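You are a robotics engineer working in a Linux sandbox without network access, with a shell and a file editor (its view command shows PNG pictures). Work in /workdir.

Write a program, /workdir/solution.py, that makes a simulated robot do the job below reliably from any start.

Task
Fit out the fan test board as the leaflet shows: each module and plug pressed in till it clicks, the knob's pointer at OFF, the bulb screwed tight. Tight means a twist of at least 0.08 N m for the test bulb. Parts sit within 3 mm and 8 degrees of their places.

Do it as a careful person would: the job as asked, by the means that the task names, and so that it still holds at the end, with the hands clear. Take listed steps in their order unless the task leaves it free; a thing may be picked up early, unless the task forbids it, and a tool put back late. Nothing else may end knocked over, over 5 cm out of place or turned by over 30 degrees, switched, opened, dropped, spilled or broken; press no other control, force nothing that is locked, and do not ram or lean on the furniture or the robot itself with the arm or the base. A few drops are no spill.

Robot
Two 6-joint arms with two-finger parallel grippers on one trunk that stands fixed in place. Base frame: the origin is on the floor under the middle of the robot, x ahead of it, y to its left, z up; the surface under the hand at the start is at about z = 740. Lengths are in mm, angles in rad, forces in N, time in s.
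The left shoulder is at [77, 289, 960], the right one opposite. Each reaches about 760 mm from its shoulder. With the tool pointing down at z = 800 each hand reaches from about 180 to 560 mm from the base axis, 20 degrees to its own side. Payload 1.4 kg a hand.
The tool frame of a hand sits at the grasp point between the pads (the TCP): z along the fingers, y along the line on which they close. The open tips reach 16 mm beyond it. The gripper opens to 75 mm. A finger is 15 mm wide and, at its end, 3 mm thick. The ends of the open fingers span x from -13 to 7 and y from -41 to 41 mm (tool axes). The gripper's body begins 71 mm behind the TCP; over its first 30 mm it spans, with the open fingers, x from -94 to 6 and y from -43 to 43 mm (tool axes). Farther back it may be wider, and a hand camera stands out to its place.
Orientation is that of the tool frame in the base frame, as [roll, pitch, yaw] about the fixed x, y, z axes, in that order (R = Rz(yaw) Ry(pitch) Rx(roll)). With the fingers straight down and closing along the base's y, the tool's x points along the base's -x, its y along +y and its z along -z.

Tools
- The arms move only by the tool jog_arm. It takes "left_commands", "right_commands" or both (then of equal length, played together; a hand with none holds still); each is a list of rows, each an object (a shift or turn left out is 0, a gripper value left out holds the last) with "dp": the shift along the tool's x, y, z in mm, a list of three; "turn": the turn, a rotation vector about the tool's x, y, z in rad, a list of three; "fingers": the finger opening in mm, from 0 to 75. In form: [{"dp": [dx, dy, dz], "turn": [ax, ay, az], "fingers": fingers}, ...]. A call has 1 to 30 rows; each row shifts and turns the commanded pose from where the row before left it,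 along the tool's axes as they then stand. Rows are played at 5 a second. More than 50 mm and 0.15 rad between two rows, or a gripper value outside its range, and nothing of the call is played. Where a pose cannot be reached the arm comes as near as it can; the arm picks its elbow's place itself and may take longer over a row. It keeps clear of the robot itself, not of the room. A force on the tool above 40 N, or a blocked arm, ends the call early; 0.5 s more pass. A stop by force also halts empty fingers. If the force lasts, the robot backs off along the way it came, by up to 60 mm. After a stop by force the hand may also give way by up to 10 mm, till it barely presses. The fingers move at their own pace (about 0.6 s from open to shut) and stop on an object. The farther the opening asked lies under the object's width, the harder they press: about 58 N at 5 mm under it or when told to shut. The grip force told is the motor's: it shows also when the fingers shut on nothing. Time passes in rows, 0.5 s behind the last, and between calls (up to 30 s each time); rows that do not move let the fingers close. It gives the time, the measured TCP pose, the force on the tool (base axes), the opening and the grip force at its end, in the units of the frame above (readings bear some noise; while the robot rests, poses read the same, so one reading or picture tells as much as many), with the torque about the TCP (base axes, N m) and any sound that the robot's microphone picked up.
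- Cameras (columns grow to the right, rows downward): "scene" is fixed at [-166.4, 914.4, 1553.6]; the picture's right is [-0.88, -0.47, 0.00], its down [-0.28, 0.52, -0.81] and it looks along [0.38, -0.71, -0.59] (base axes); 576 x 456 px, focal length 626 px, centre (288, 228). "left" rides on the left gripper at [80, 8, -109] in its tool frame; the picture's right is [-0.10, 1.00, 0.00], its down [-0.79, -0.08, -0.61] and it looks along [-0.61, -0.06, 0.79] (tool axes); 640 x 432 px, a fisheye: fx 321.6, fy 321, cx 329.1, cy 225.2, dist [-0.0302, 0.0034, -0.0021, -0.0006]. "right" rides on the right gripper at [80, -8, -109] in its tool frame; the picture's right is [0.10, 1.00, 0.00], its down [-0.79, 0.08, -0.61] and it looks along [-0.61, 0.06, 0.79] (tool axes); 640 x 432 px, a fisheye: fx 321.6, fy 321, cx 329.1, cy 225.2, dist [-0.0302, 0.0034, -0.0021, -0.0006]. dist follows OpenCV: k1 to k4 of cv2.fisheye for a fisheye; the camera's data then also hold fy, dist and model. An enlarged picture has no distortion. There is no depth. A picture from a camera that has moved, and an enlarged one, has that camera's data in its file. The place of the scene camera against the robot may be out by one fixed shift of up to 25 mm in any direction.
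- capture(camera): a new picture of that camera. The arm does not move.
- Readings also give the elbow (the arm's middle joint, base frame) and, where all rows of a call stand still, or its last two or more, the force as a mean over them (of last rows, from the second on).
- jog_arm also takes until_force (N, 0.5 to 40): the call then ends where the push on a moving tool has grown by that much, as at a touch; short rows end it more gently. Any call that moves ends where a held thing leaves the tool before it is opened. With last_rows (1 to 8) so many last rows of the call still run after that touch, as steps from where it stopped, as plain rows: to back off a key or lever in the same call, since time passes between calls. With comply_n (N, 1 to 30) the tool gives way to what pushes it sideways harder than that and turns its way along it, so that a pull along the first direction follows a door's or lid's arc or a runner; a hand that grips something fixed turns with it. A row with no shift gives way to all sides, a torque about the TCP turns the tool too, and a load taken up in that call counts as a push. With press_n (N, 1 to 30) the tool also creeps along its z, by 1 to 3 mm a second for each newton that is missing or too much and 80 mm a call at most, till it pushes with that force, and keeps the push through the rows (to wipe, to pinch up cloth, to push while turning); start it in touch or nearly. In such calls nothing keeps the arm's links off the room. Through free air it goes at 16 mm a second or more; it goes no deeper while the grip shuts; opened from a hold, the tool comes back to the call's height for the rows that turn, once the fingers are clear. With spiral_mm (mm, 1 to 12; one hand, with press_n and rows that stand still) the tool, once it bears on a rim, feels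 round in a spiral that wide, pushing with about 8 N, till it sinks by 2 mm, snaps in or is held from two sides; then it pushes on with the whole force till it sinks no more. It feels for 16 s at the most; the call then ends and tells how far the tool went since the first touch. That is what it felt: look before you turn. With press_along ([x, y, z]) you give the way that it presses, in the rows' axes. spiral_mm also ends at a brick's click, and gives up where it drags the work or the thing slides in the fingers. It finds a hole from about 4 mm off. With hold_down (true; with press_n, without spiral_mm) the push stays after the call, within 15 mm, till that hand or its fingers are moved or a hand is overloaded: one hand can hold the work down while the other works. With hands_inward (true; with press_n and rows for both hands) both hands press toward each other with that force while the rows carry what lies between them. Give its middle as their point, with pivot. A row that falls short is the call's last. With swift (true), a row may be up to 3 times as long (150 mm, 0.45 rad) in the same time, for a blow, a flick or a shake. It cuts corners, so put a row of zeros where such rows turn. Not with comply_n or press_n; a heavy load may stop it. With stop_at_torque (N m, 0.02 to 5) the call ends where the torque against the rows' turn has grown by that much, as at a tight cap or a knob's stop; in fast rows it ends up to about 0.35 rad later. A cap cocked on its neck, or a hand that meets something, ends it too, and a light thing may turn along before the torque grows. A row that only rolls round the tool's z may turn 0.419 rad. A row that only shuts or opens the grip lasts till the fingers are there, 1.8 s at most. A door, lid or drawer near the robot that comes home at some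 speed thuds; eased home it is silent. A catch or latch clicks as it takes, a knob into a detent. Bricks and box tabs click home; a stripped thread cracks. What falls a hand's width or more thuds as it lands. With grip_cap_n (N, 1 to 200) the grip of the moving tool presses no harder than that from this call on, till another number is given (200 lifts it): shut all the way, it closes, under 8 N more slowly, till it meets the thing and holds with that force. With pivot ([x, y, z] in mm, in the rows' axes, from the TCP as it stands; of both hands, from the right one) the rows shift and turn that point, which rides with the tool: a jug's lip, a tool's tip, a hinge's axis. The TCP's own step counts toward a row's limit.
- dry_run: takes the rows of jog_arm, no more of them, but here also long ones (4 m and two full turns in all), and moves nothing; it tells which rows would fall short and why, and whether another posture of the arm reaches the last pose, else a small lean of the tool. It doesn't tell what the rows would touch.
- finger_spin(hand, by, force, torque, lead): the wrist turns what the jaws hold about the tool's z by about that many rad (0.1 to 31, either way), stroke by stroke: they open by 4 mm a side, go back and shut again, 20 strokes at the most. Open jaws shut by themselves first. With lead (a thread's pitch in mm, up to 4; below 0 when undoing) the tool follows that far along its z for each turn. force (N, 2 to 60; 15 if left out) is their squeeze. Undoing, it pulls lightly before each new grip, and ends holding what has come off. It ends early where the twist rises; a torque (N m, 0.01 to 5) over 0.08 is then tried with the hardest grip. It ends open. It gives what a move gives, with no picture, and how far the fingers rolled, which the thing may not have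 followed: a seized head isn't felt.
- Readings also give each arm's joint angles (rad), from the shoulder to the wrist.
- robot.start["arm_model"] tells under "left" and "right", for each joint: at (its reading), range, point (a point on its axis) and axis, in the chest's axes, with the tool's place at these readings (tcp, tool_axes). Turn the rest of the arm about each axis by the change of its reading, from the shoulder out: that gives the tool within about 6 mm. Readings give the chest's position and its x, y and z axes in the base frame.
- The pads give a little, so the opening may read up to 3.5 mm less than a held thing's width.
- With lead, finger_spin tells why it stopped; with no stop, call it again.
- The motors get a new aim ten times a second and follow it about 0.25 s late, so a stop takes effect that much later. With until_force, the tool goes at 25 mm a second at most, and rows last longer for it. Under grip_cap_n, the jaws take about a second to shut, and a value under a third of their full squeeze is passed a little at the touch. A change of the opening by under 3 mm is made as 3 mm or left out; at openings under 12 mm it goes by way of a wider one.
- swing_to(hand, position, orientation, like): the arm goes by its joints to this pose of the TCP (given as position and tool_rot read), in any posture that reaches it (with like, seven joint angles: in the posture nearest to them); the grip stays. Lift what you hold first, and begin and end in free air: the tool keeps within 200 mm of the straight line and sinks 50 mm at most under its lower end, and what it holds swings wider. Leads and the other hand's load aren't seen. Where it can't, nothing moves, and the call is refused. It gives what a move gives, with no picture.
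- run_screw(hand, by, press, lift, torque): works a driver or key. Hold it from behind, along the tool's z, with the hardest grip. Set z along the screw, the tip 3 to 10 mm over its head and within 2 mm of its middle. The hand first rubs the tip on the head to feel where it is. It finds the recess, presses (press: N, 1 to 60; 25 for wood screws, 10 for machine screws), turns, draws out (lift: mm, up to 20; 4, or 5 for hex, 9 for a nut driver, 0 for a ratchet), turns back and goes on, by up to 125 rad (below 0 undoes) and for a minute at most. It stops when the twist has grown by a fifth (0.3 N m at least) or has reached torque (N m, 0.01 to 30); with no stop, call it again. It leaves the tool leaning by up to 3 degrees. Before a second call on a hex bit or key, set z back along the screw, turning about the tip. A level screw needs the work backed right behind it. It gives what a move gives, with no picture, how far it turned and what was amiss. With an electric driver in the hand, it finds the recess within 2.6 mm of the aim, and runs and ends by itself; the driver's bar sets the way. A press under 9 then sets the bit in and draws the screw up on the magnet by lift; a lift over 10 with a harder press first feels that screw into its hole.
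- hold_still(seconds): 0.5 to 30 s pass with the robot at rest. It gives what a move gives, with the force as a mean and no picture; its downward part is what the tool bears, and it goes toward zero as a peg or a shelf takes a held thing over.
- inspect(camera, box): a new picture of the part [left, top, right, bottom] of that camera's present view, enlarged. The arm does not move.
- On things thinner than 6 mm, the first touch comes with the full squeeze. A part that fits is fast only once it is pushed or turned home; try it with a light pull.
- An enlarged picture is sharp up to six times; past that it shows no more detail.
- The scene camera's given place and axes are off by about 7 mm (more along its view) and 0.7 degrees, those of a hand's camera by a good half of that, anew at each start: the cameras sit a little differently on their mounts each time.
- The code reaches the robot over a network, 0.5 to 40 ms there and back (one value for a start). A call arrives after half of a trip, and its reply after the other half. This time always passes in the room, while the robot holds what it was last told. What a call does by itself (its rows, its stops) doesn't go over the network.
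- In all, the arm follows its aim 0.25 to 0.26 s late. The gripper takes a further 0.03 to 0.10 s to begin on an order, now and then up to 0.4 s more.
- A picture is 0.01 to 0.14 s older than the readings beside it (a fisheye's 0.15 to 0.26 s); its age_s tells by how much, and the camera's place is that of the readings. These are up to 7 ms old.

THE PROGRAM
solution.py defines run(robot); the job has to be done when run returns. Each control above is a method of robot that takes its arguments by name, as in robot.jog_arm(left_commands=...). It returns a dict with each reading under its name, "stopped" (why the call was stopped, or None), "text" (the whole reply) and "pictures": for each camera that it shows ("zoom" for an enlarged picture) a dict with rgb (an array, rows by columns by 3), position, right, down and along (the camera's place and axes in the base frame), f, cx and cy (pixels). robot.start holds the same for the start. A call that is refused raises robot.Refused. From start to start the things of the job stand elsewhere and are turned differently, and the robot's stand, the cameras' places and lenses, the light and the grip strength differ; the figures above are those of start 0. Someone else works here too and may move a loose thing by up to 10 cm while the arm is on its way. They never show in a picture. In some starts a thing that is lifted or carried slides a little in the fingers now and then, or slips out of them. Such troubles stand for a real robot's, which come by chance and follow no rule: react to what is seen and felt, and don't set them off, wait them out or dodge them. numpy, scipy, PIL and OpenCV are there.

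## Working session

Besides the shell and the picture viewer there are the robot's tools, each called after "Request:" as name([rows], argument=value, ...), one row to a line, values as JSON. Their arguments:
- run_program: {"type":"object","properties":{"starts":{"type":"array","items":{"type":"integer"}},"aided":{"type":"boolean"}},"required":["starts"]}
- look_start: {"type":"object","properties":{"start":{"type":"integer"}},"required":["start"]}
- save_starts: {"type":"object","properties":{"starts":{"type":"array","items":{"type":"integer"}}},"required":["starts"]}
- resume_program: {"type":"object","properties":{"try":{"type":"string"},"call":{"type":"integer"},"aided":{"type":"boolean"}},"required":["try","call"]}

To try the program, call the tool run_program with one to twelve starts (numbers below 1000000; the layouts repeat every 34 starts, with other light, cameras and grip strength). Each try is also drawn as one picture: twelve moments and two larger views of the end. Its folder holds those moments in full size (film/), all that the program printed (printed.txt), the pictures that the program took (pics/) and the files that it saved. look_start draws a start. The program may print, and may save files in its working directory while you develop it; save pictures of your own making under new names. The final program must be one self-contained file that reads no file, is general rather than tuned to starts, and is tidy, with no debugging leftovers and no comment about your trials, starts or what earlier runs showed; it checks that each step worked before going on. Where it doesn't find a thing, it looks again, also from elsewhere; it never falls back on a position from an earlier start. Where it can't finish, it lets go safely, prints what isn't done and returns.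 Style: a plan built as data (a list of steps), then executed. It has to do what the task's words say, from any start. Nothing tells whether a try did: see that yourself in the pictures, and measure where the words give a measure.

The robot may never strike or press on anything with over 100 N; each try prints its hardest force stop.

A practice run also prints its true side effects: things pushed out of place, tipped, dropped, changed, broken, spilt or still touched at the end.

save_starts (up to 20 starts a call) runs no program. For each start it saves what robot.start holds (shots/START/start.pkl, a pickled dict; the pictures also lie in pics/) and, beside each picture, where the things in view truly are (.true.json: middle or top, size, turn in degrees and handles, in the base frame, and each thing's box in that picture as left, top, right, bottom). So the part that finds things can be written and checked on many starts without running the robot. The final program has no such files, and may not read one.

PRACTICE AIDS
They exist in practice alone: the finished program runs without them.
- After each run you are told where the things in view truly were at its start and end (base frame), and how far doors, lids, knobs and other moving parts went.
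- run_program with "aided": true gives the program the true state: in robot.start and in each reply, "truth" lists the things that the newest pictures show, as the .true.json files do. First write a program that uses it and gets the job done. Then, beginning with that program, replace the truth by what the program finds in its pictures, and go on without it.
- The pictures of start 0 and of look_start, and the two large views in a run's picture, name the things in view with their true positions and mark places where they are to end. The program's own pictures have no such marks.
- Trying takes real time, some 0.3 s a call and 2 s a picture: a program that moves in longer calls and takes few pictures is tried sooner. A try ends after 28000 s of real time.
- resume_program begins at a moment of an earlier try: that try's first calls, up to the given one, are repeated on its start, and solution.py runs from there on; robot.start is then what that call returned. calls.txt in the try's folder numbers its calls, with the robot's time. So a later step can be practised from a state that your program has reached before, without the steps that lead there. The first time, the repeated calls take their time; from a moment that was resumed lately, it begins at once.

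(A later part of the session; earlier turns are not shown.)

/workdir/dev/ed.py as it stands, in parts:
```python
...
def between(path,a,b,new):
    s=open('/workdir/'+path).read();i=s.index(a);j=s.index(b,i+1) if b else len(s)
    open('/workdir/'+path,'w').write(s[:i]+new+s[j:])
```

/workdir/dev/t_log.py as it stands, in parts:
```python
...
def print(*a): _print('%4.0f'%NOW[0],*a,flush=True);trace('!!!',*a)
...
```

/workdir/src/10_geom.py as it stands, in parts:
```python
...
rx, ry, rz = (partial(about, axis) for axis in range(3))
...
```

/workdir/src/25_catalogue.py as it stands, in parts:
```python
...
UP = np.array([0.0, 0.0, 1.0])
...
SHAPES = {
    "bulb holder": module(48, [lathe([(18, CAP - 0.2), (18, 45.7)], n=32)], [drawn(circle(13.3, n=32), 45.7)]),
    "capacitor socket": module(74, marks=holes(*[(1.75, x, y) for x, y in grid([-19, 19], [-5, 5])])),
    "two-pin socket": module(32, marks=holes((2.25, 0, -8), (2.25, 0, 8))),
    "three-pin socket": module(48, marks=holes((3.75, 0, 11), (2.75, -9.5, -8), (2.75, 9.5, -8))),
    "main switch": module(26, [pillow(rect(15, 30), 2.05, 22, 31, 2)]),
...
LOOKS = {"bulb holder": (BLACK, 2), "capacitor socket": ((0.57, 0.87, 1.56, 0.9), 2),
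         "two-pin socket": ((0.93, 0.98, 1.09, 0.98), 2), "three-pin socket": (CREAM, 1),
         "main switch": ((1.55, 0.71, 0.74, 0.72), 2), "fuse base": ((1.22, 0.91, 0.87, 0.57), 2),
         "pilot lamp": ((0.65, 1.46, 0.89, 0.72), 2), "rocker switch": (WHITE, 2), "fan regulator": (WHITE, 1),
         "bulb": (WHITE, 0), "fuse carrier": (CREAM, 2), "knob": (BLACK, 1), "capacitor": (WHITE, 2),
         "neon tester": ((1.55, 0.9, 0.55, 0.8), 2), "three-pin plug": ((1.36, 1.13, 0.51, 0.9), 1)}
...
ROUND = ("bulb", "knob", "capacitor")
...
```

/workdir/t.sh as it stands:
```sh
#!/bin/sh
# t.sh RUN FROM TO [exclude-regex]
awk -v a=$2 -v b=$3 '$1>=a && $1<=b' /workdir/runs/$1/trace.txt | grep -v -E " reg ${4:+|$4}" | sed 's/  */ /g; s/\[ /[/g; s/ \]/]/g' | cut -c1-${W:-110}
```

```bash
cd /workdir && W=150 ./t.sh 028_start5 1020 1200 | head -70
```

```text
1023 held 0.63 shown 0.86 [0.2 -0. -0.2 -0.1 1.1 -0.2]
1028 put [2. 0.6 2.3 0.3 -0.6 -0.1]
1031 fuse carrier right cost 0.2 15@149h w38 
1033 locate 0.56 shown 1.00 [-3.3 2.1 2.8 4.5 6.7 -1.1]
1037 at grip [-0.3 0.4 0.6 0. 0.1 -0.] 54.1 38.0
1040 held 0.69 shown 0.85 [1.1 -0.1 -1. -0.1 5.2 -0.1]
1040 carry ['enter inf', 'hand_over inf', 'put_down 4.1']
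1044 held 0.64 shown 0.87 [0.2 0. -0.2 -0.1 -0.9 0.2]
1050 put [-0.6 0.9 2.1 0.1 0.2 0.2]
1053 fuse carrier right cost 0.2 15@149h w38 
1055 locate 0.56 shown 1.00 [-4.1 1.2 2.8 4.4 6.1 1.5]
1060 at grip [-0.7 0.1 0.6 -1.4 -0.6 1.1] 54.1 38.0
1063 held 0.67 shown 0.85 [1. 0.3 -1. -0.6 3.3 0.4]
1063 carry ['enter inf', 'hand_over inf', 'put_down 4.1']
1067 held 0.65 shown 0.86 [-0. -0. -0. -0.1 -0.8 0.1]
1072 put [0.5 1.1 2.2 -0.1 -0.1 -0.]
1076 fuse carrier right cost 0.2 15@149h w38 
1078 locate 0.55 shown 1.00 [-3.1 0.4 2.4 4.5 5.1 1.6]
1083 at grip [0.5 0.1 -0.1 1.3 0.6 -1.] 54.1 38.0
1086 held 0.68 shown 0.86 [1.2 -0.5 -0.9 0.5 5.9 -0.7]
1086 carry ['enter inf', 'hand_over inf', 'put_down 4.1']
1090 held 0.62 shown 0.86 [0.1 0. -0.1 -0.1 0.1 0.1]
1096 put [-1. -0.2 2.1 0.2 0.2 -0.2]
1099 fuse carrier right cost 0.2 15@149h w38 
1100 locate 0.58 shown 1.00 [-1.7 2.2 2.9 4.2 6.2 -2.5]
1106 at grip [0.2 0.2 0.4 -0.8 -0.4 0.6] 54.1 38.0
1109 held 0.67 shown 0.86 [1.4 0.1 -1. -0.4 4.5 0.1]
1109 carry ['enter inf', 'hand_over inf', 'put_down 4.1']
1114 held 0.66 shown 0.86 [0.1 0. -0.2 -0.2 -0.1 0.1]
1119 put [-1.9 0. 2.2 -0.1 0.6 -0.1]
1122 fuse carrier right cost 0.2 15@149h w38 
1124 locate 0.55 shown 1.00 [-5.2 1.7 2.5 4.8 6.6 1.1]
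1130 at grip [-0.2 0.9 0.1 -0.7 -0.3 0.7] 54.1 38.0
1133 held 0.69 shown 0.86 [1.4 0.3 -0.9 -0.6 4.5 0.5]
1133 carry ['enter inf', 'hand_over inf', 'put_down 4.1']
1138 held 0.66 shown 0.85 [0.1 0. -0.1 -0.2 -0.3 0.1]
1143 put [0.2 1. 2. 0. -0.1 0.]
1146 fuse carrier right cost 0.2 15@149h w38 
1148 locate 0.57 shown 1.00 [-3.5 1.3 2.8 5.2 6.5 0.6]
1152 at grip [0.3 0.1 -0.3 0.2 -0. -0.] 54.1 38.0
1156 held 0.70 shown 0.86 [1.1 -0.1 -0.8 -0. 5.3 -0.1]
1156 carry ['enter inf', 'hand_over inf', 'put_down 4.1']
1160 held 0.68 shown 0.86 [0.2 -0. -0.2 -0.2 1.2 -0.2]
1166 put [-0.1 -0.8 2.1 -0.1 0.1 -0.1]
1169 fuse carrier right cost 0.2 15@149h w38 
1171 locate 0.55 shown 1.00 [-4.4 1.4 2.7 5.2 6.3 0.7]
1175 at grip [-0. 0.7 0.8 0. 0.1 -0.] 54.1 38.0
1178 held 0.69 shown 0.85 [1.4 -0.1 -1.2 -0.1 5. -0.2]
1178 carry ['enter inf', 'hand_over inf', 'put_down 4.1']
1183 held 0.66 shown 0.85 [0.1 0. -0.1 -0.2 -0. -0.]
1188 put [-1. 0.5 2. 0. 0.2 0.]
1191 fuse carrier right cost 0.2 15@149h w38 
1193 locate 0.57 shown 1.00 [-4.9 1.8 3.2 4.5 7.5 0.6]
1197 at grip [1. 1.1 0.8 0.1 -0.3 -0.1] 54.1 38.0
1200 held 0.70 shown 0.86 [1.5 -0.3 -0.5 0. 5.3 -0.3]
1200 carry ['enter inf', 'hand_over inf', 'put_down 4.1']
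```

```bash
cd /workdir && for r in 0 2 5 9 12 14; do echo "== $r"; grep -n -E "HEARD|!!!" runs/028_start$r/trace.txt | cut -c1-140 | head -24; done
```

```text
== 0
249: 672 !!! fan regulator: the fan regulator isn't where it was
347:1071 !!! fuse carrier: the fuse carrier isn't where it was
447:1305 !!! capacitor: the capacitor isn't where it was
556:1586 !!! All parts are fitted.
557:1591 !!! cpu 94 rss 1061 clicks 17
== 2
433:1244 !!! neon tester: the neon tester isn't where it was
480:1418 !!! three-pin plug: the three-pin plug isn't where it was
488:1465 !!! three-pin plug: the three-pin plug isn't where it was
499:1506 !!! three-pin plug: the three-pin plug isn't where it was
508:1550 !!! three-pin plug: the three-pin plug isn't where it was
515:1583 !!! three-pin plug: the three-pin plug isn't where it was
522:1615 !!! three-pin plug: the three-pin plug isn't where it was
529:1647 !!! three-pin plug: the three-pin plug isn't where it was
536:1678 !!! three-pin plug: the three-pin plug isn't where it was
537:1678 !!! Stopped: the three-pin plug couldn't be fitted. Not done: three-pin plug.
538:1683 !!! cpu 219 rss 1060 clicks 16
== 5
275: 724 HEARD pop
500:1529 !!! Stopped: the fuse carrier couldn't be fitted. Not done: fuse carrier, knob, capacitor, capacitor, neon tester, three-pin plug.
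503:1545 !!! cpu 108 rss 1073 clicks 11
== 9
153: 430 !!! pilot lamp: the pilot lamp isn't where it was
287: 746 HEARD pop
329: 970 HEARD pop
330: 974 !!! bulb: the left arm was stopped: stopped in row 14 (left hand): the held thing left the tool; the commanded pose is now the meas
356:1077 !!! bulb: the bulb hasn't clicked home, and stands 0.5 mm high
360:1098 !!! bulb: the left arm was stopped: stopped in row 11 (left hand): the held thing left the tool; the commanded pose is now the meas
368:1143 !!! bulb: the left arm was stopped: stopped in row 14 (left hand): the held thing left the tool; the commanded pose is now the meas
380:1210 !!! bulb: the left arm was stopped: stopped in row 14 (left hand): the held thing left the tool; the commanded pose is now the meas
388:1256 !!! bulb: the left arm was stopped: stopped in row 10 (left hand): the held thing left the tool; the commanded pose is now the meas
400:1317 !!! bulb: the left arm was stopped: stopped in row 13 (left hand): the held thing left the tool; the commanded pose is now the meas
426:1425 !!! bulb: the bulb hasn't clicked home, and stands 0.8 mm high
427:1425 !!! Stopped: the bulb couldn't be fitted. Not done: bulb, fuse carrier, knob, capacitor, capacitor, neon tester, three-pin plug.
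428:1429 !!! cpu 74 rss 1125 clicks 10
== 12
98: 286 HEARD pop
185: 381 !!! capacitor socket: the capacitor socket won't enter
407: 864 HEARD pop
642:1600 !!! All parts are fitted.
643:1604 !!! cpu 58 rss 1110 clicks 17
== 14
301: 762 !!! rocker switch: the rocker switch hasn't clicked home, and stands 6.1 mm high
306: 775 !!! rocker switch: the fingers missed the rocker switch
340: 868 !!! bulb: the fingers can't get round the bulb
621:1674 !!! All parts are fitted.
622:1679 !!! cpu 98 rss 1132 clicks 17
```

```bash
cd /workdir && echo S5; W=120 ./t.sh 028_start5 700 745; echo S9;  W=120 ./t.sh 028_start9 725 775; echo S12; W=120 ./t.sh 028_start12 270 300;  W=120 ./t.sh 028_start12 850 880
```

```text
S5
 708 held 0.73 shown 0.82 [0. -0.4 -0.2 0.3 -0.2 0.1]
 708 carry ['enter 0.2']
 714 held 0.75 shown 0.82 [0.3 0.2 -0.3 -0.1 -0. 0.]
 714 seen [0.2 0.5 17.8 0. -0.2 -0.]
 719 settled 0.7 [0.1 0.3 -0.4 -0.2 -0. -0.]
 719 held 0.79 shown 0.82 [0. -0. 0.1 0.1 0.1 0.]
 719 seen [-0.1 -0.1 -0.6 -0.1 0.1 -0.]
 719 settled 0.4 [-0.1 -0.1 -0.6 -0.1 0.1 -0.1]
 722 leaned [-0.7 -0.3 -2.6 -0. 0.7 -0.1]
 724 HEARD pop
 728 stroke 25 [-0.9 -0.3 -0.5 0. 0.2 -0.] -1
 740 in seat 0.75 shown 0.86 [0.2 0.1 7.3 0. -0.7 -0.]
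 744 at grip [0.1 -0. 0.2 -0.1 -0.1 0.1] 61.1 44.0
S9
 727 held 0.65 shown 0.88 [0. -0.3 1. -0.2 -1.1 0.2]
 727 carry ['enter 1.0']
 733 held 0.70 shown 0.88 [-0.5 0.1 1.5 -0.1 -1.1 0.1]
 733 seen [1.4 3.2 19.8 1.4 -1.2 -0.]
 739 settled 0.5 [-0.1 -0.2 -1. -0. -0.2 -0.2]
 739 held 0.67 shown 0.82 [0. 0.1 -0.1 -0.1 0.8 0.]
 739 seen [0.4 -0.2 -0.2 -0.5 0.3 -0.]
 741 settled 0.5 [0.1 0. -0.2 -0.4 0.3 -0.1]
 744 leaned [0.7 -0.5 0.8 -0.6 0.4 -0.1]
 746 HEARD pop
 746 leaned [-0.1 -1.9 -6.3 -0.8 0.7 -0.2]
 752 stroke 20 [0.1 -0.1 -0.8 -0.2 0.3 -0.1] -1
 766 in seat 0.62 shown 0.83 [-0. 0. 7.6 0.2 -0.8 0.]
 771 at grip [-0.9 -0.1 -0.7 0. 0.2 0.1] 60.8 44.0
S12
 276 settled 13.7 [-1.1 1. -20.2 -0.1 0.7 0.]
 276 held 0.88 shown 0.59 [-0.3 -0. 0.3 0. -0.8 0.1]
 276 seen [-0.8 0.7 -20.1 -0.1 -0.1 -0.]
 284 settled 11.9 [-1.8 1.3 -20.7 -0.1 0.7 -0.1]
 284 held 0.87 shown 0.60 [-0. 0.1 0.2 -0.1 -0.3 0.]
 284 seen [-1.1 0.7 -20.2 -0.2 0.3 -0.1]
 286 HEARD pop
 291 settled 1.0 [0.7 -0.2 1.3 0.1 0.4 0.1]
 291 held 0.81 shown 0.91 [0. 0. -0.1 -0. -0.2 0.]
 291 seen [0.3 0.4 2.3 0.3 0.2 -0.]
 296 settled 7.7 [1.3 -2.3 -2.5 0. 0.7 -0.1]
 296 held 0.79 shown 0.90 [0.1 0.1 -0.2 -0.1 -0. -0.1]
 296 seen [0.8 -1.6 -3.8 0.1 0.8 0.2]
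 850 settled 1.1 [0.6 0.5 2.3 0.5 -0.6 0.1]
 853 leaned [-2. 1.8 -0. 0.1 -0.1 0.3]
 855 leaned [-0.1 0.1 -0.4 0.2 -0.2 0.1]
 856 held 0.65 shown 0.65 [-0.5 -0.1 0.5 0.2 -0.5 -0.1]
 856 missed [0.8 -0. -0.7 0.3 -0.7 -0.1]
 857 held 0.72 shown 0.87 [0.5 0.1 -0.6 -0.1 0.7 0.1]
 857 seen [-0.2 -0.7 3.1 0.3 -0.3 -0.]
 859 settled 0.6 [-0.2 -0. 0.2 0.3 -0.2 0.1]
 862 leaned [-1.3 1.4 -1.8 -0. 0. 0.3]
 864 HEARD pop
 864 leaned [-0.5 -0.1 -7.6 -0.1 0.3 0.2]
 870 stroke 25 [0.4 -0.2 -0.4 0.1 0. -0.] -1
```

```bash
cd /workdir && echo S14; W=120 ./t.sh 028_start14 715 900;  echo S12; W=120 ./t.sh 028_start12 300 420
```

```text
S14
 719 held 0.76 shown 0.86 [-0.3 -0.1 0.1 0.2 -0.4 0.]
 719 seen [-6.2 1.7 8.8 0. 1.3 -0.3]
 724 settled 0.9 [0.4 -0. 0.2 -0.2 -0.2 -0.]
 724 held 0.69 shown 0.60 [0.2 0.1 0.1 0.1 0.7 0.2]
 724 seen [0.6 0.8 -0.1 0.5 -0.3 -0.1]
 726 settled 0.9 [0.3 0.3 0.1 0.4 -0.2 -0.2]
 730 leaned [1.8 -1.2 -0.5 0.5 -0.1 -0.4]
 731 leaned [0.9 -2.6 -0.6 0.4 -0. -0.6]
 732 held 0.73 shown 0.59 [0.2 -0. -0.4 0. -0.1 -0.]
 732 missed [2.2 0.4 0.4 0.5 -0. -0.3]
 734 held 0.65 shown 0.75 [0.6 -0. -0.7 0.1 0.4 0.1]
 734 seen [0.5 2.3 3. 1. 0.3 -0.4]
 739 settled 6.2 [2.6 -0.7 1.4 -0.5 0.5 -0.1]
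 739 held 0.72 shown 0.61 [-0.8 -0.1 1. 0.1 -0.4 0.1]
 739 seen [2.3 -1.4 -0.1 -0.8 0.6 -0.1]
 744 settled 3.2 [-1.2 0.7 -0.2 0.1 1.2 -0.1]
 744 held 0.72 shown 0.60 [-0.1 0.1 0. 0.1 -0.1 -0.1]
 744 seen [-0.6 0.8 0.1 -0. 1.2 -0.1]
 748 settled 0.6 [-0.2 -0.2 -0.3 0.4 0.9 -0.1]
 751 leaned [0.2 -0.7 -4.5 0.6 1.2 -0.2]
 755 F 13 [-1.4 -2.8 4.8 -0.2 -0. -0.2] -1 
 757 F 20 [-1.1 -0.9 -0. 0. 0.2 -0.] 0 
 758 in seat 0.58 shown 0.33 [-0.3 0.1 6.1 0.9 0.6 0.]
 762 !!! rocker switch: the rocker switch hasn't clicked home, and stands 6.1 mm high
 763 in seat 0.38 shown 0.74 [-0.3 -0.1 13.4 -1.5 0.5 -0.2]
 773 at grip [1.1 -0.2 0.7 0.4 -0.2 0.2] 59.8 44.0
 774 gap 29.7
 775 !!! rocker switch: the fingers missed the rocker switch
 780 in seat 0.67 shown 0.63 [-0.2 0. 0.3 0.1 0. 0.5]
 784 at grip [-1.2 -0.5 0.7 -0. -0. -0.] 59.8 44.0
 788 F 13 [-0.3 -0.4 0. -0.1 0.1 -0.] -1 
 790 F 20 [-0.4 -0.6 0. -0. 0.2 -0.] -1 
 792 F 25 [-0.7 -1. -0.4 -0.1 0.1 -0.1] -1 
 794 F 29 [-0.3 -0.9 -0.1 -0.1 0. -0.1] -1 
 797 F 33 [0.4 -0.3 -0.1 0.1 -0.2 0.1] -1 
 798 in seat 0.61 shown 0.38 [-0.1 -0. -0. -0.2 -0. 0.1]
 801 ===== fan regulator
 801 fan regulator left cost 0.7 36@-81 w48 
 805 locate 0.77 shown 1.00 [-0.3 1.5 0.7 -1.7 1.7 0.2]
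 809 at grip [0.3 -0.9 0.8 -0.1 0. 0.] 63.5 48.0
 812 held 0.80 shown 0.88 [-0.2 -0.3 -0.3 -0.2 -0.1 0.1]
 812 carry ['enter 0.6']
 819 held 0.73 shown 0.88 [0. -0. -0.1 -0.1 -0.1 -0.1]
 819 seen [-4.5 0.9 12.7 0.4 0.4 -0.1]
 826 settled 0.2 [0.1 -0.2 0.4 0.2 -0.2 0.2]
 826 held 0.75 shown 0.88 [-0.1 0.1 0.2 -0.2 0.1 -0.1]
 826 seen [-0.2 -0. 0.8 0.4 -0.1 0.3]
 830 settled 1.1 [0.5 -0.6 1.1 0.2 -0.2 0.3]
 834 leaned [-0.1 -0.6 -6.8 0.4 0.2 0.3]
 837 F 13 [0.6 0.8 1.1 -0. 0.1 -0.] -1 
 839 F 20 [-1. -1.8 -0.2 -0. -0.1 -0.3] 0 
 840 in seat 0.60 shown 0.64 [0. 0.1 -0. -0. -0.3 -0.2]
 844 ===== bulb
 844 bulb right cost 7.6 71@34 w46 FETCH
 856 locate 0.74 shown 1.00 [0.5 -1.7 -2. 0.6 -0.5 3.5]
 868 at grip [-3.2 -0.3 -7.3 0.3 -0.2 -0.] 61.7 45.818172
 868 !!! bulb: the fingers can't get round the bulb
 871 bulb right cost 7.6 70@-16 w46 FETCH
 879 locate 0.70 shown 1.00 [-0.4 -0.2 0.7 -1.4 -0.6 -0.7]
 890 at grip [-0.5 -1.3 -0.9 0.9 0.6 1.2] 62.6 46.400352
 894 held 0.59 shown 0.93 [-1.4 -0.8 3.3 0.9 0.7 -1.6]
 894 carry ['enter 3.3']
 900 held 0.71 shown 0.93 [-0.6 -0.2 0.9 0.1 -0.5 -0.2]
 900 seen [-5.2 -1.1 8.8 -0.8 0.3 -0.]
S12
 302 settled 0.8 [-0. -0.2 0.9 -0.4 0.1 0.1]
 302 held 0.81 shown 0.90 [-0.1 -0. 0.1 -0. -0.1 -0.]
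 302 seen [0. -1.2 1. -0.4 0.1 0.]
 303 settled 0.9 [0.4 -0.5 1.1 -0.2 -0. 0.1]
 306 leaned [-4.3 1.1 -0.5 0.5 1.2 -0.]
 307 leaned [-4.1 1.6 -0.5 0.3 1.3 0.]
 308 held 0.81 shown 0.90 [-0.4 -0.1 0.4 0.1 -0.4 0.]
 308 missed [-3.2 2.3 -0.3 0.5 0.8 0.1]
 314 vantage 1.38 right [-0.3 -0.9 0.2] 340.0
 314 held 0.78 shown 0.90 [0.2 0.1 -0.5 0.1 0.2 -0.]
 314 seen [-2.9 2.5 3.8 0.3 0.7 0.1]
 322 settled 5.7 [0.8 -0.1 -4.7 -0.1 0.5 -0.1]
 322 held 0.74 shown 0.90 [0.1 0. 0. -0. 0.1 -0.1]
 322 seen [-0.1 -0.3 -4.6 -0. 0.6 -0.]
 324 settled 0.5 [0.4 0. 1.1 -0. -0. 0.1]
 324 held 0.78 shown 0.90 [0. -0.1 0. 0. -0.1 0.1]
 324 seen [0.9 0.1 0.7 -0.1 -0.1 0.]
 329 settled 7.0 [3.4 -2.1 3.8 -0.5 -0.6 -0.]
 329 held 0.74 shown 0.90 [0.3 0.1 0.1 -0.2 0. 0.1]
 329 seen [4.3 -2.9 5.4 -0.5 -0.8 -0.]
 338 settled 2.2 [1.3 -0.8 4.8 0. -0.2 -0.]
 338 held 0.78 shown 0.90 [-0.3 -0. -0.1 0.1 -0. -0.1]
 338 seen [0.3 -0.3 3.5 0. 0. 0.]
 343 settled 0.5 [0.4 -0.3 1. 0.2 0.3 0.]
 346 leaned [2.3 -2.5 0.1 0.1 0.4 -0.1]
 348 leaned [2.9 -2.7 -0.3 -0.2 0.2 -0.2]
 349 held 0.71 shown 0.90 [-0.3 -0.1 0.6 -0.3 0.3 -0.3]
 349 missed [3. -2.1 -0.3 0.2 0.6 0.3]
 350 held 0.70 shown 0.90 [-0. 0. -0.1 -0. -0. 0.]
 350 seen [2.8 -1.8 1.1 0.1 0.3 0.4]
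 352 settled 0.6 [-0. -0. 0.3 0.5 0.9 0.4]
 352 held 0.70 shown 0.90 [0.1 -0. -0.2 0.1 -0.1 -0.]
 352 seen [-0.1 -0.3 0.5 0.4 0.8 0.3]
 352 settled 0.8 [-0.1 -0.3 0.5 0.4 0.8 0.3]
 355 leaned [-3.1 -0.6 -0.1 0.8 1.4 0.1]
 356 leaned [-2.7 -1.6 -0.1 0.4 1.3 0.]
 357 held 0.67 shown 0.80 [-0.6 -0. 1.5 -0.3 -1. 0.2]
 357 missed [-1.2 1. -1.3 1.1 0.4 0.4]
 359 held 0.67 shown 0.90 [0.1 -0.1 0.1 0.1 0.2 0.]
 359 seen [-2.9 2.1 -1.9 1.1 0.7 0.3]
 366 settled 4.1 [0.8 -1.3 -0.6 0.1 -0.2 -0.]
 366 held 0.64 shown 0.91 [-0.2 0. 0.4 -0.1 0.3 -0.1]
 366 seen [1.5 -1.7 -0.3 0. -0. 0.2]
 371 settled 1.5 [0.1 0.3 1.6 0.5 0.3 0.3]
 371 held 0.65 shown 0.91 [0.1 -0. -0.1 -0. -0. 0.1]
 371 seen [0.4 0.4 2.1 0.5 0.2 0.2]
 377 settled 2.8 [0. -0.4 4. 0.3 0.1 -0.2]
 377 held 0.65 shown 0.91 [0. 0.2 -0.1 -0. 0.1 -0.]
 377 seen [0.6 -0.2 4.4 0.3 0.1 -0.2]
 381 settled 0.5 [0.1 -0.2 0.9 -0.3 -0.1 -0.2]
 381 !!! capacitor socket: the capacitor socket won't enter
 384 carry ['enter 3.8']
 384 held 0.81 shown 0.90 [0.5 0.2 -1.6 0.2 0.3 0.]
 384 seen [-5.4 1.2 37.4 0.2 1.6 -0.4]
 393 settled 1.0 [0.3 -0.4 0.5 -0.1 -0.2 -0.]
 393 held 0.81 shown 0.90 [0.6 -0. -0.6 0.1 0.2 -0.]
 393 seen [-0.6 0.5 -0.7 -0.1 0. 0.]
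 398 settled 1.1 [0. 0.1 -1.4 -0.1 0. 0.]
 401 leaned [-0.3 1.1 -6.6 0.1 0.7 0.2]
 405 F 13 [-1.5 0.9 -1. -0.1 0.3 0.2] -1 
 406 F 20 [-2. -1.4 -2.1 -0.1 0.1 -0.1] 0 
 408 in seat 0.88 shown 0.59 [0. 0. -0.1 -0. 0.1 0.]
 416 ===== two-pin socket
 416 two-pin socket right cost 0.5 22@88 w32 
```

```bash
cd /workdir && W=120 ./t.sh 028_start12 180 277; cat dev/s3.py
```

```text
 183 settled 2.9 [-1.1 0.4 -0.4 0.3 0.2 -0.1]
 183 held 0.71 shown 0.86 [0.1 0. -0. 0. -0. 0.]
 183 seen [-0.7 -0.7 0.5 0.1 0. -0.1]
 188 settled 3.0 [1.3 -0.3 0.9 0.3 -0.4 -0.]
 188 held 0.73 shown 0.86 [-0. -0. -0. -0. -0. -0.]
 188 seen [1.3 0. 1.1 0.3 -0.4 0.]
 190 settled 0.5 [0.5 -0.2 1. -0.1 -0.1 -0.]
 193 leaned [-2. 1.2 0.4 0.3 0.9 0.1]
 194 leaned [-2.2 0.3 0.5 0.2 0.9 -0.1]
 195 held 0.72 shown 0.86 [0.1 0.2 -0.1 -0.3 -0. -0.1]
 195 missed [-3.3 0.5 -0.1 0.6 0.9 0.1]
 197 held 0.70 shown 0.86 [-0. -0.2 0.1 0.3 0.1 0.2]
 197 seen [-2.6 0.1 3.9 0.4 0.8 -0.1]
 203 settled 6.9 [2.6 -1.1 0.5 -0. -0.6 -0.1]
 203 held 0.72 shown 0.86 [0. -0. -0. 0. -0.1 -0.1]
 203 seen [3.4 -1.3 1. -0.1 -0.7 0.]
 208 settled 2.2 [-0.4 0.4 1.1 0.2 0.1 0.1]
 208 held 0.72 shown 0.86 [-0.1 0. 0.1 -0. 0. 0.]
 208 seen [-0.7 0.6 0.6 0.3 0.2 0.1]
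 210 settled 0.5 [0.1 -0.2 0.8 0.1 -0. 0.]
 213 leaned [-0.1 0.5 -2.7 0.2 0.7 0.2]
 217 F 13 [0.9 -0.2 0.7 -0.1 0. 0.1] -1 
 218 F 20 [0.6 0.6 -0.8 -0. 0.1 0.1] 0 
 220 in seat 0.81 shown 0.66 [-0. -0.1 0.2 0.1 0.1 -0.]
 223 ===== capacitor socket
 223 capacitor socket left cost 2.1 28@-48 w74 
 226 locate 0.91 shown 1.00 [3. -2.9 1.8 -6.4 -7.2 -0.3]
 232 rolled [-0.2 0.1 -0.9 0.2 0.1 0.1]
 234 shoved [1.7 -0.4 2.1 -0.1 -0.4 -0.1]
 240 at grip [0.6 0.3 0.2 0. 0. -0.1] 75.0 74.0
 243 held 0.83 shown 0.90 [-0.5 -0.1 -0.4 -0.1 0.2 0.5]
 243 carry ['enter 0.6']
 249 held 0.76 shown 0.90 [0.1 0.1 -0. -0.1 0.2 -0.2]
 249 seen [-1.1 1.4 16. 0.1 0.2 0.1]
 253 settled 0.7 [-0.1 0.2 -1.3 -0.2 0. -0.]
 253 held 0.81 shown 0.90 [0.1 -0. 0. -0. 0.1 0.]
 253 seen [0.2 -0.2 -0.4 -0.3 0. 0.]
 253 settled 0.9 [0.2 -0.2 -0.4 -0.3 0. 0.]
 256 leaned [-1.2 -0.7 -0.8 -0. 0.5 -0.]
 257 leaned [-1.6 -2.3 -1.3 -0.2 0.5 -0.2]
 258 held 0.86 shown 0.59 [-0.3 -0. 0.4 0.1 -0.3 0.]
 258 missed [0.1 0. -16.1 -0. 0.3 0.1]
 260 held 0.87 shown 0.59 [-0.1 -0. 0.1 0.1 -0. 0.]
 260 seen [-1. 0.8 -20.1 -0. 0.3 0.]
 268 settled 11.1 [-1.9 0.4 -20.1 -0.1 0.7 -0.1]
 268 held 0.87 shown 0.59 [-0.2 0. 0.1 -0. -0.6 0.]
 268 seen [-1. 0.8 -20.2 -0.1 0.1 0.]
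 276 settled 13.7 [-1.1 1. -20.2 -0.1 0.7 0.]
 276 held 0.88 shown 0.59 [-0.3 -0. 0.3 0. -0.8 0.1]
 276 seen [-0.8 0.7 -20.1 -0.1 -0.1 -0.]
from dev.lib import *
L=pickle.load(open(f'/workdir/runs/{sys.argv[1]}/log.pkl','rb'));a,b=map(float,sys.argv[2:4])
np.set_printoptions(precision=1)
for c in L['calls']:
    r=c['reply'];h=c['hand']
    if a<=r['time_s']<=b:
        q=np.delete(r[h+'_joint angles'],2);print(r['time_s'],h[0],np.degrees(q).round(),'lead',np.degrees(c['cmd']-q).round(1),np.round(r[h+'_position']),np.round(r[h+'_wrist_force']),r[h+'_grip_width'],r.get('heard') or '')
```

```bash
cd /workdir && python3 -m dev.s3 028_start12 302 358 | grep " l " | cut -c1-150
```

```text
302.8 l [ 34.  64.  42.  47. 107.  32.] lead [-0.2 -0.6 -0.3 -0.4  0.1  0. ] [558.  -7. 830.] [ 7. -5.  0.] 72.8 
304.3 l [ 34.  64.  43.  47. 107.  32.] lead [-0.2  0.1 -0.5 -0.3  0.1  0. ] [558.  -6. 830.] [-7.  5. -1.] 72.8 
305.8 l [ 34.  65.  42.  48. 107.  32.] lead [-0.1  1.7  1.4  1.4 -0.6 -0. ] [552.  -6. 823.] [-3.  3.  4.] 72.8 
307.3 l [ 34.  65.  42.  48. 106.  32.] lead [ 0.   4.6  2.7  4.3 -1.2 -0. ] [551.  -6. 821.] [-4.  3. 10.] 72.8 
308.4 l [ 34.  65.  42.  48. 107.  32.] lead [ 0.1 -0.7 -0.3 -0.3 -0.1  0. ] [554.  -4. 825.] [ 8. -6.  2.] 72.8 
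310.0 l [ 34.  65.  41.  49. 107.  32.] lead [-0.3 -0.6 -0.1 -0.3 -0.   0. ] [556.  -4. 833.] [ 1. -2. -0.] 72.8 
315.9 l [ 34.  65.  41.  47. 107.  32.] lead [ 0.4 -0.6 -0.2 -0.3  0.2 -0.1] [557. -10. 831.] [ 4. -2. -1.] 72.8 
317.0 l [ 34.  65.  41.  48. 107.  32.] lead [ 0.2 -0.5  0.1 -0.8  0.   0. ] [557. -10. 834.] [-5.  2. -2.] 72.8 
318.5 l [ 34.  65.  41.  48. 107.  31.] lead [ 0.2 -0.4 -0.3 -0.3  0.1  0.2] [557. -10. 832.] [ 1. -0. -1.] 72.8 
320.0 l [ 34.  65.  41.  48. 107.  31.] lead [ 0.2 -0.4 -0.4 -0.3  0.1  0.2] [557. -10. 832.] [-1.  0. -1.] 72.8 
321.5 l [ 34.  66.  40.  48. 107.  31.] lead [ 0.2 -1.5  0.4 -0.4 -0.   0.2] [557.  -9. 825.] [ 6. -5. -1.] 72.8 
323.4 l [ 34.  65.  41.  47. 107.  32.] lead [ 0.2 -0.8  0.1 -0.7  0.3 -0.1] [557. -10. 831.] [ 0.  0. -1.] 72.8 
324.5 l [ 34.  65.  41.  47. 107.  31.] lead [ 0.2 -0.7 -0.4 -0.3  0.   0.1] [557.  -9. 830.] [ 4. -2. -1.] 72.8 
325.8 l [ 34.  65.  41.  47. 107.  31.] lead [ 0.2 -0.7 -0.4 -0.4  0.3  0.1] [556. -10. 830.] [ 5. -2. -1.] 72.8 
326.9 l [ 34.  65.  41.  47. 107.  32.] lead [ 0.2 -0.7 -0.4  0.1  0.   0. ] [558. -10. 830.] [-5.  3. -2.] 72.8 
328.0 l [ 34.  65.  41.  48. 107.  31.] lead [ 0.2 -0.7 -0.4 -0.8  0.1  0.1] [555.  -8. 830.] [-1.  1. -0.] 72.8 
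329.1 l [ 34.  65.  41.  47. 107.  31.] lead [ 0.2 -0.6  0.2 -0.1  0.1  0.1] [560. -11. 835.] [-7.  6. -2.] 72.8 
330.8 l [ 34.  65.  41.  48. 107.  32.] lead [ 0.1 -0.9  0.3 -0.9  0.   0.1] [556.  -8. 834.] [ 4. -2. -0.] 72.8 
332.4 l [ 34.  65.  43.  46. 107.  32.] lead [ 0.1 -0.8 -0.8 -0.   0.1  0.1] [555.  -8. 825.] [-1.  1. -3.] 72.8 
333.9 l [ 34.  63.  43.  46. 107.  32.] lead [ 0.2  0.6 -0.2 -0.4  0.2  0. ] [558. -10. 842.] [1. 1. 1.] 72.8 
335.5 l [ 34.  65.  42.  46. 107.  32.] lead [ 0.3 -1.1  0.6 -0.4  0.   0. ] [558.  -9. 830.] [-5.  4. -2.] 72.8 
336.6 l [ 34.  65.  41.  48. 107.  32.] lead [ 0.2 -0.7  0.9 -1.4  0.1  0. ] [556.  -9. 834.] [-2.  1. -1.] 72.8 
338.1 l [ 35.  65.  41.  48. 107.  32.] lead [ 0.1 -0.3 -0.4 -0.3  0.1  0. ] [557.  -9. 833.] [-5.  4. -2.] 72.8 
339.8 l [ 34.  65.  39.  48. 107.  32.] lead [ 0.2 -0.9  0.9 -0.5  0.1  0. ] [560. -12. 834.] [ 1.  0. -0.] 72.8 
341.3 l [ 34.  65.  40.  49. 107.  32.] lead [ 0.2 -0.3 -0.4 -0.4  0.1  0. ] [557. -10. 833.] [-2.  2. -1.] 72.8 
342.8 l [ 34.  66.  40.  48. 107.  31.] lead [ 0.2 -0.5 -0.6 -0.1  0.1  0.1] [557. -10. 830.] [-7.  4. -2.] 72.8 
344.4 l [ 34.  67.  39.  48. 107.  32.] lead [ 0.2 -0.9  0.6 -0.4  0.1  0. ] [558. -10. 826.] [-3.  2. -2.] 72.8 
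346.0 l [ 34.  67.  39.  48. 107.  32.] lead [-0.1  2.2  1.3  2.3 -0.6  0. ] [558.  -9. 824.] [ 5. -4.  6.] 72.8 
347.5 l [ 34.  67.  40.  48. 107.  31.] lead [ 0.   4.9  1.9  5.3 -1.2  0.1] [557.  -9. 821.] [ 4. -4. 12.] 72.8 
348.6 l [ 34.  66.  40.  48. 107.  32.] lead [-0.  -0.6 -0.5 -0.5 -0.1 -0.1] [559.  -9. 825.] [-4.  2. -2.] 72.8 
350.3 l [ 35.  66.  39.  49. 107.  32.] lead [ 0.1 -0.7 -0.4 -0.  -0.  -0. ] [558. -11. 831.] [-4.  3. -1.] 72.8 
351.6 l [ 35.  66.  39.  49. 107.  32.] lead [ 0.2 -0.7 -0.3 -0.4  0.1  0.1] [556. -10. 830.] [-3.  4. -2.] 72.8 
353.2 l [ 35.  66.  39.  49. 107.  32.] lead [ 0.2 -0.1 -0.9 -0.4  0.1  0.1] [553.  -8. 825.] [ 3. -2.  1.] 72.8 
354.7 l [ 34.  66.  40.  49. 107.  32.] lead [-0.1  2.1  1.3  2.1 -0.6  0. ] [553.  -7. 823.] [-2.  2.  5.] 72.8 
356.2 l [ 35.  66.  40.  49. 107.  32.] lead [-0.   4.8  2.1  4.8 -1.3 -0. ] [551.  -8. 821.] [ 7. -4. 12.] 72.8 
357.4 l [ 34.  66.  40.  49. 107.  32.] lead [ 0.1 -0.6 -0.4 -0.5 -0.1  0. ] [553.  -7. 825.] [-2.  2. -2.] 72.8 
```

```bash
cd /workdir && W=170 ./t.sh 028_start2 0 175 | grep -v vantage | head; W=170 ./t.sh 028_start2 1370 1520 | grep -v vantage; cat dev/d3.py | head -40; cat dev/fake.py; ls dev
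```

```text
 7 board 0.85 [429. 31. 780.]
 86 17 rms [0.5 0.2 0.2 0.1 0.1 0.1] [423.4 18.3] -91.4
 158 found 17 [] missing ['three-pin plug']
 158 found 0 [] missing ['three-pin plug']
 158 ===== bulb holder
 158 bulb holder left cost 0.2 8@39 w36 
1370 at grip [-0.3 0.3 -0.1 0. -0.2 0.1] 48.4 34.0
1373 held 0.90 shown 0.86 [0.2 -0.4 -0.1 0.2 0.9 -0.1]
1373 carry ['enter 1.4']
1380 held 0.78 shown 0.86 [-0.1 -0.1 0.1 -0. -0.1 -0.3]
1380 seen [-0.5 -0.3 17. 0. -0.5 0.2]
1386 settled 0.8 [0. -0.2 0.5 -0.7 -0.4 -0.1]
1386 held 0.77 shown 0.85 [-0.3 0. 0.3 0. -0.3 -0.1]
1386 seen [-0.1 0.6 0.6 -0.5 -0.4 -0.]
1388 settled 1.0 [0. 0.4 0.4 -0.6 -0.5 -0.1]
1391 leaned [-0.1 0.8 -0.5 -0.4 0.1 0.]
1392 leaned [-0.3 1. -9.5 -2.2 -0.2 -0.2]
1396 F 13 [-0.1 1.5 4.7 0.6 0. 0.1] -1 
1399 F 20 [-0.5 1.5 -0.1 -0.6 -0.1 -0.1] 0 
1400 in seat 0.66 shown 0.34 [-0. 0.1 0.1 -0. -0.2 -0.2]
1403 ===== three-pin plug
1403 three-pin plug right cost 7.5 0@-101 w38 FETCH
1418 locate 0.19 shown 0.75 [-11.8 -8.8 0.1 0.8 -2.5 -8.2]
1418 !!! three-pin plug: the three-pin plug isn't where it was
1420 found 0 [] missing ['three-pin plug']
1435 found 1 [('three-pin plug', np.float64(0.43), [457.0, -171.0, 755.0])] missing []
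1435 late three-pin plug 2.5
1435 three-pin plug right cost 7.5 22@62 w44 FETCH
1465 locate 0.15 shown 0.85 [-5.5 -3.5 0.3 -1.6 0.2 -6.2]
1465 !!! three-pin plug: the three-pin plug isn't where it was
1469 found 0 [] missing ['three-pin plug']
1484 found 1 [('three-pin plug', np.float64(0.52), [448.0, -184.0, 755.0])] missing []
1484 three-pin plug right cost 0.9 30@-47 w38 
1502 locate 0.52 shown 0.90 [8.1 -1.1 1.7 2. 0.4 -3.2]
1502 three-pin plug right cost 0.2 28@-49 w38 
1504 locate 0.56 shown 0.89 [-9.6 4.7 0.3 2.4 4.7 -1.]
1504 three-pin plug right cost 0.3 28@-57 w38 
1506 locate 0.43 shown 0.82 [-1.9 1.2 -0.9 1.6 3.2 0.1]
1506 !!! three-pin plug: the three-pin plug isn't where it was
1510 found 0 [] missing ['three-pin plug']
from dev.d1 import *
ALL=[k for k in SHAPES]+['rocker switch']*2+['capacitor']
plate=np.c_[grid(np.arange(-120,140,20),[-3,3]),np.zeros(26)]
def sample(v,P):
    ok=v.shows(P);uv=v.pixels(P[ok]).round().astype(int);return v.rgb[uv[:,1],uv[:,0]].astype(float)
def loadw(k,run='011'):
    L,V,C,S=load(k,run);hands=[s.hand for s,t in S if t=='survey'];ch=[s.hand for s,t in S if t=='cal']
    W={h:np.median(np.vstack([sample(v,apply(L['board'],plate)) for v,g in zip(C,ch) if g==h]),0) for h in SIDES}
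    for v,h in zip(V,hands): v.white=np.float32(W[h]/W[h].mean())
    return L,V
def align(k,F,board):
    T=truth(k);R=rz(heading(board[:3,0])+np.pi/2);d=[]
    for t in F:
        c=[t.middle-R@m for n,m,j in T if n==t.kind]
        if c:d.append(min(c,key=norm))
    return frame(R,np.median(d,0)*[1,1,0])
def report(k,F,board,lim=.55):
    out=[];T=truth(k);A=align(k,F,board)
    for t in F:
        c=[(norm(apply(A,m)-t.middle),m,j) for n,m,j in T if n==t.kind]
        if not c:
            if t.merit<lim: out.append('%s %.2f %s'%(t.kind,t.merit,t.middle.round()))
            continue
        d,m,j=min(c,key=lambda x:x[0]);o=LOOKS[t.kind][1]
        dy=(np.degrees(heading((inv(A)@t.pose)[:3,0]))-j['yaw']+180/o)%(360/o)-180/o if o and j['tilt']==0 else 0
        if d>4 or abs(dy)>4 or t.merit<lim: out.append('%s m%.2f d%.1f dy%.0f'%(t.kind,t.merit,d,dy))
    miss=list(ALL)
    for t in F: miss.remove(t.kind)
    return '; '.join(out)+(' MISSING '+str(miss) if miss else '')
if __name__=='__main__':
    for k in (0,1,5,6,7,8,9,10,12,15,18):
        L,V=loadw(k);t=time.time();b=L['board'];R=find_racks(V,b);F=find_parts(V,ALL,b,furniture(b)+R)
        print(k,'%.1fs'%(time.time()-t),report(k,F,b))
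        pickle.dump((b,[(t.kind,t.pose) for t in R],[(t.kind,t.pose) for t in F],L['errors'],align(k,F,b)),open(f'tmp/found{k}.pkl','wb'))
from dev.lib import *
class Fake:
    """kinematic stand-in: joints go exactly where told"""
    def __init__(s,k):
        s.start=pickle.load(open(f'shots/{k}/start.pkl','rb'));s.q={h:np.delete(np.array(s.start[h+'_joint angles']),2) for h in SIDES};s.gap={h:75 for h in SIDES};s.t=0
    def reply(s):
        r={'stopped':None,'text':''}
        for h in SIDES:
            T=chain(SIDES[h],s.q[h])[0];r.update({h+'_joint angles':np.insert(s.q[h],2,0),h+'_position':T[:3,3],h+'_tool_rot':Rotation.from_matrix(T[:3,:3]).as_euler('xyz'),h+'_grip_width':s.gap[h]})
        return r
    def jog_arm(s,**k):
        for h in SIDES:
            for row in k.get(h+'_commands',[]):
                assert norm(np.array(row['dp']))<50 and norm(np.array(row['turn']))<.15
                s.q[h]=angles(SIDES[h],chain(SIDES[h],s.q[h])[0]@twist(np.r_[row['dp'],row['turn']]));s.gap[h]=row.get('fingers',s.gap[h]);s.t+=.2
        s.t+=.55;return s.reply()
    def inspect(s,**k): return {'pictures':{'zoom':s.start['pictures']['scene']}}
a3.py
a3b.py
b1.py
b2.py
ba.py
c1.py
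c2.py
d1.py
d2.py
d3.py
d4.py
dim.py
e1.py
e2.py
e3.py
e4.py
e5.py
e6.py
ed.py
err.py
err2.py
err2b.py
err3.py
err3b.py
err4.py
err5.py
f1.py
f2.py
fake.py
g1.py
g2.py
g3.py
g4.py
h1.py
j1.py
j2.py
j3.py
j4.py
j5.py
j6.py
k1.py
k2.py
k3.py
k4.py
kin.py
lib.py
m1.py
n1.py
n2.py
o1.py
o2.py
o3.py
o4.py
p1.py
p2.py
p3.py
p4.py
p5.py
quads.py
r1.py
rect.py
rv.py
s1.py
s2.py
s3.py
s4.py
s5.py
t_log.py
t_survey.py
t_x1.py
t_x10.py
t_x11.py
t_x12.py
t_x2.py
t_x3.py
t_x4.py
t_x5.py
t_x6.py
t_x7.py
t_x8.py
t_x9.py
v1.py
v2.py
w1.py
w2.py
w3.py
w4.py
x1.py
```

```bash
cd /workdir && ./snap.sh before_tumble >/dev/null; python3 - <<'E'
from dev.ed import *
between('src/25_catalogue.py','@cache\ndef rests(kind):','    turns = [ry(np.pi','''@cache
def rests(kind, leaning=False):
    """The poses in which a part can lie on a level top, or else lean on something, with its middle over the origin; upright comes first."""
    shape, order = SHAPES[kind], LOOKS[kind][1]
    heart = shape.centre + {"bulb": -8, "capacitor": 5}.get(kind, 2) * UP
    planes = ConvexHull(shape.corners - heart).equations
    feet = -planes[:, :3] * planes[:, 3:]
    planes = planes[(feet @ planes[:, :3].T + planes[:, 3]).max(1) < 0.02]
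    twins = rz(np.arange(0, 2 * np.pi, 0.1 if kind in ROUND else 2 * np.pi / order))
    downs, all_round = [-UP], rz(2.4 * np.arange(600)) @ ry(np.arccos(np.linspace(-1, 1, 600))) @ UP
    for down in [*planes[np.argsort(-planes[:, 3]), :3], *all_round[:600 * leaning]]:
        if (twins @ down @ np.transpose(downs)).max() < (0.955 if leaning else 0.9):
            downs.append(down)
''')
E
cat dev/ed.py; tail -22 src/25_catalogue.py
cat > dev/d5.py <<'E'
from dev.rv import *
print({k:(len(rests(k)),len(rests(k,True))) for k in SHAPES})
E
python3 -m dev.d5
```

```text
def sub(path,old,new,count=1):
    s=open('/workdir/'+path).read()
    assert s.count(old)>=1,(path,old[:60])
    assert count==0 or s.count(old)==count,(path,s.count(old),old[:60])
    open('/workdir/'+path,'w').write(s.replace(old,new))
def between(path,a,b,new):
    s=open('/workdir/'+path).read();i=s.index(a);j=s.index(b,i+1) if b else len(s)
    open('/workdir/'+path,'w').write(s[:i]+new+s[j:])
TABLE_HUE = np.array([1.115, 1.02, 0.865])
ROUND = ("bulb", "knob", "capacitor")
LOOSE = (*ROUND, "fuse carrier", "neon tester", "three-pin plug")


@cache
def rests(kind, leaning=False):
    """The poses in which a part can lie on a level top, or else lean on something, with its middle over the origin; upright comes first."""
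    shape, order = SHAPES[kind], LOOKS[kind][1]
    heart = shape.centre + {"bulb": -8, "capacitor": 5}.get(kind, 2) * UP
    planes = ConvexHull(shape.corners - heart).equations
    feet = -planes[:, :3] * planes[:, 3:]
    planes = planes[(feet @ planes[:, :3].T + planes[:, 3]).max(1) < 0.02]
    twins = rz(np.arange(0, 2 * np.pi, 0.1 if kind in ROUND else 2 * np.pi / order))
    downs, all_round = [-UP], rz(2.4 * np.arange(600)) @ ry(np.arccos(np.linspace(-1, 1, 600))) @ UP
    for down in [*planes[np.argsort(-planes[:, 3]), :3], *all_round[:600 * leaning]]:
        if (twins @ down @ np.transpose(downs)).max() < (0.955 if leaning else 0.9):
            downs.append(down)
    turns = [ry(np.pi - math.acos(min(down[2], 1))) @ rz(-heading(down)) for down in downs[1:]]
    return [frame(R, -np.r_[R[:2] @ shape.centre, (shape.corners @ R[2]).min()]) for R in [np.eye(3), *turns]]


{'bulb holder': (6, 54), 'capacitor socket': (4, 54), 'two-pin socket': (4, 54), 'three-pin socket': (6, 104), 'main switch': (5, 53), 'fuse base': (4, 54), 'pilot lamp': (4, 55), 'rocker switch': (5, 53), 'fan regulator': (14, 97), 'bulb': (3, 10), 'fuse carrier': (5, 54), 'knob': (3, 11), 'capacitor': (3, 11), 'neon tester': (7, 52), 'three-pin plug': (16, 93)}
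```

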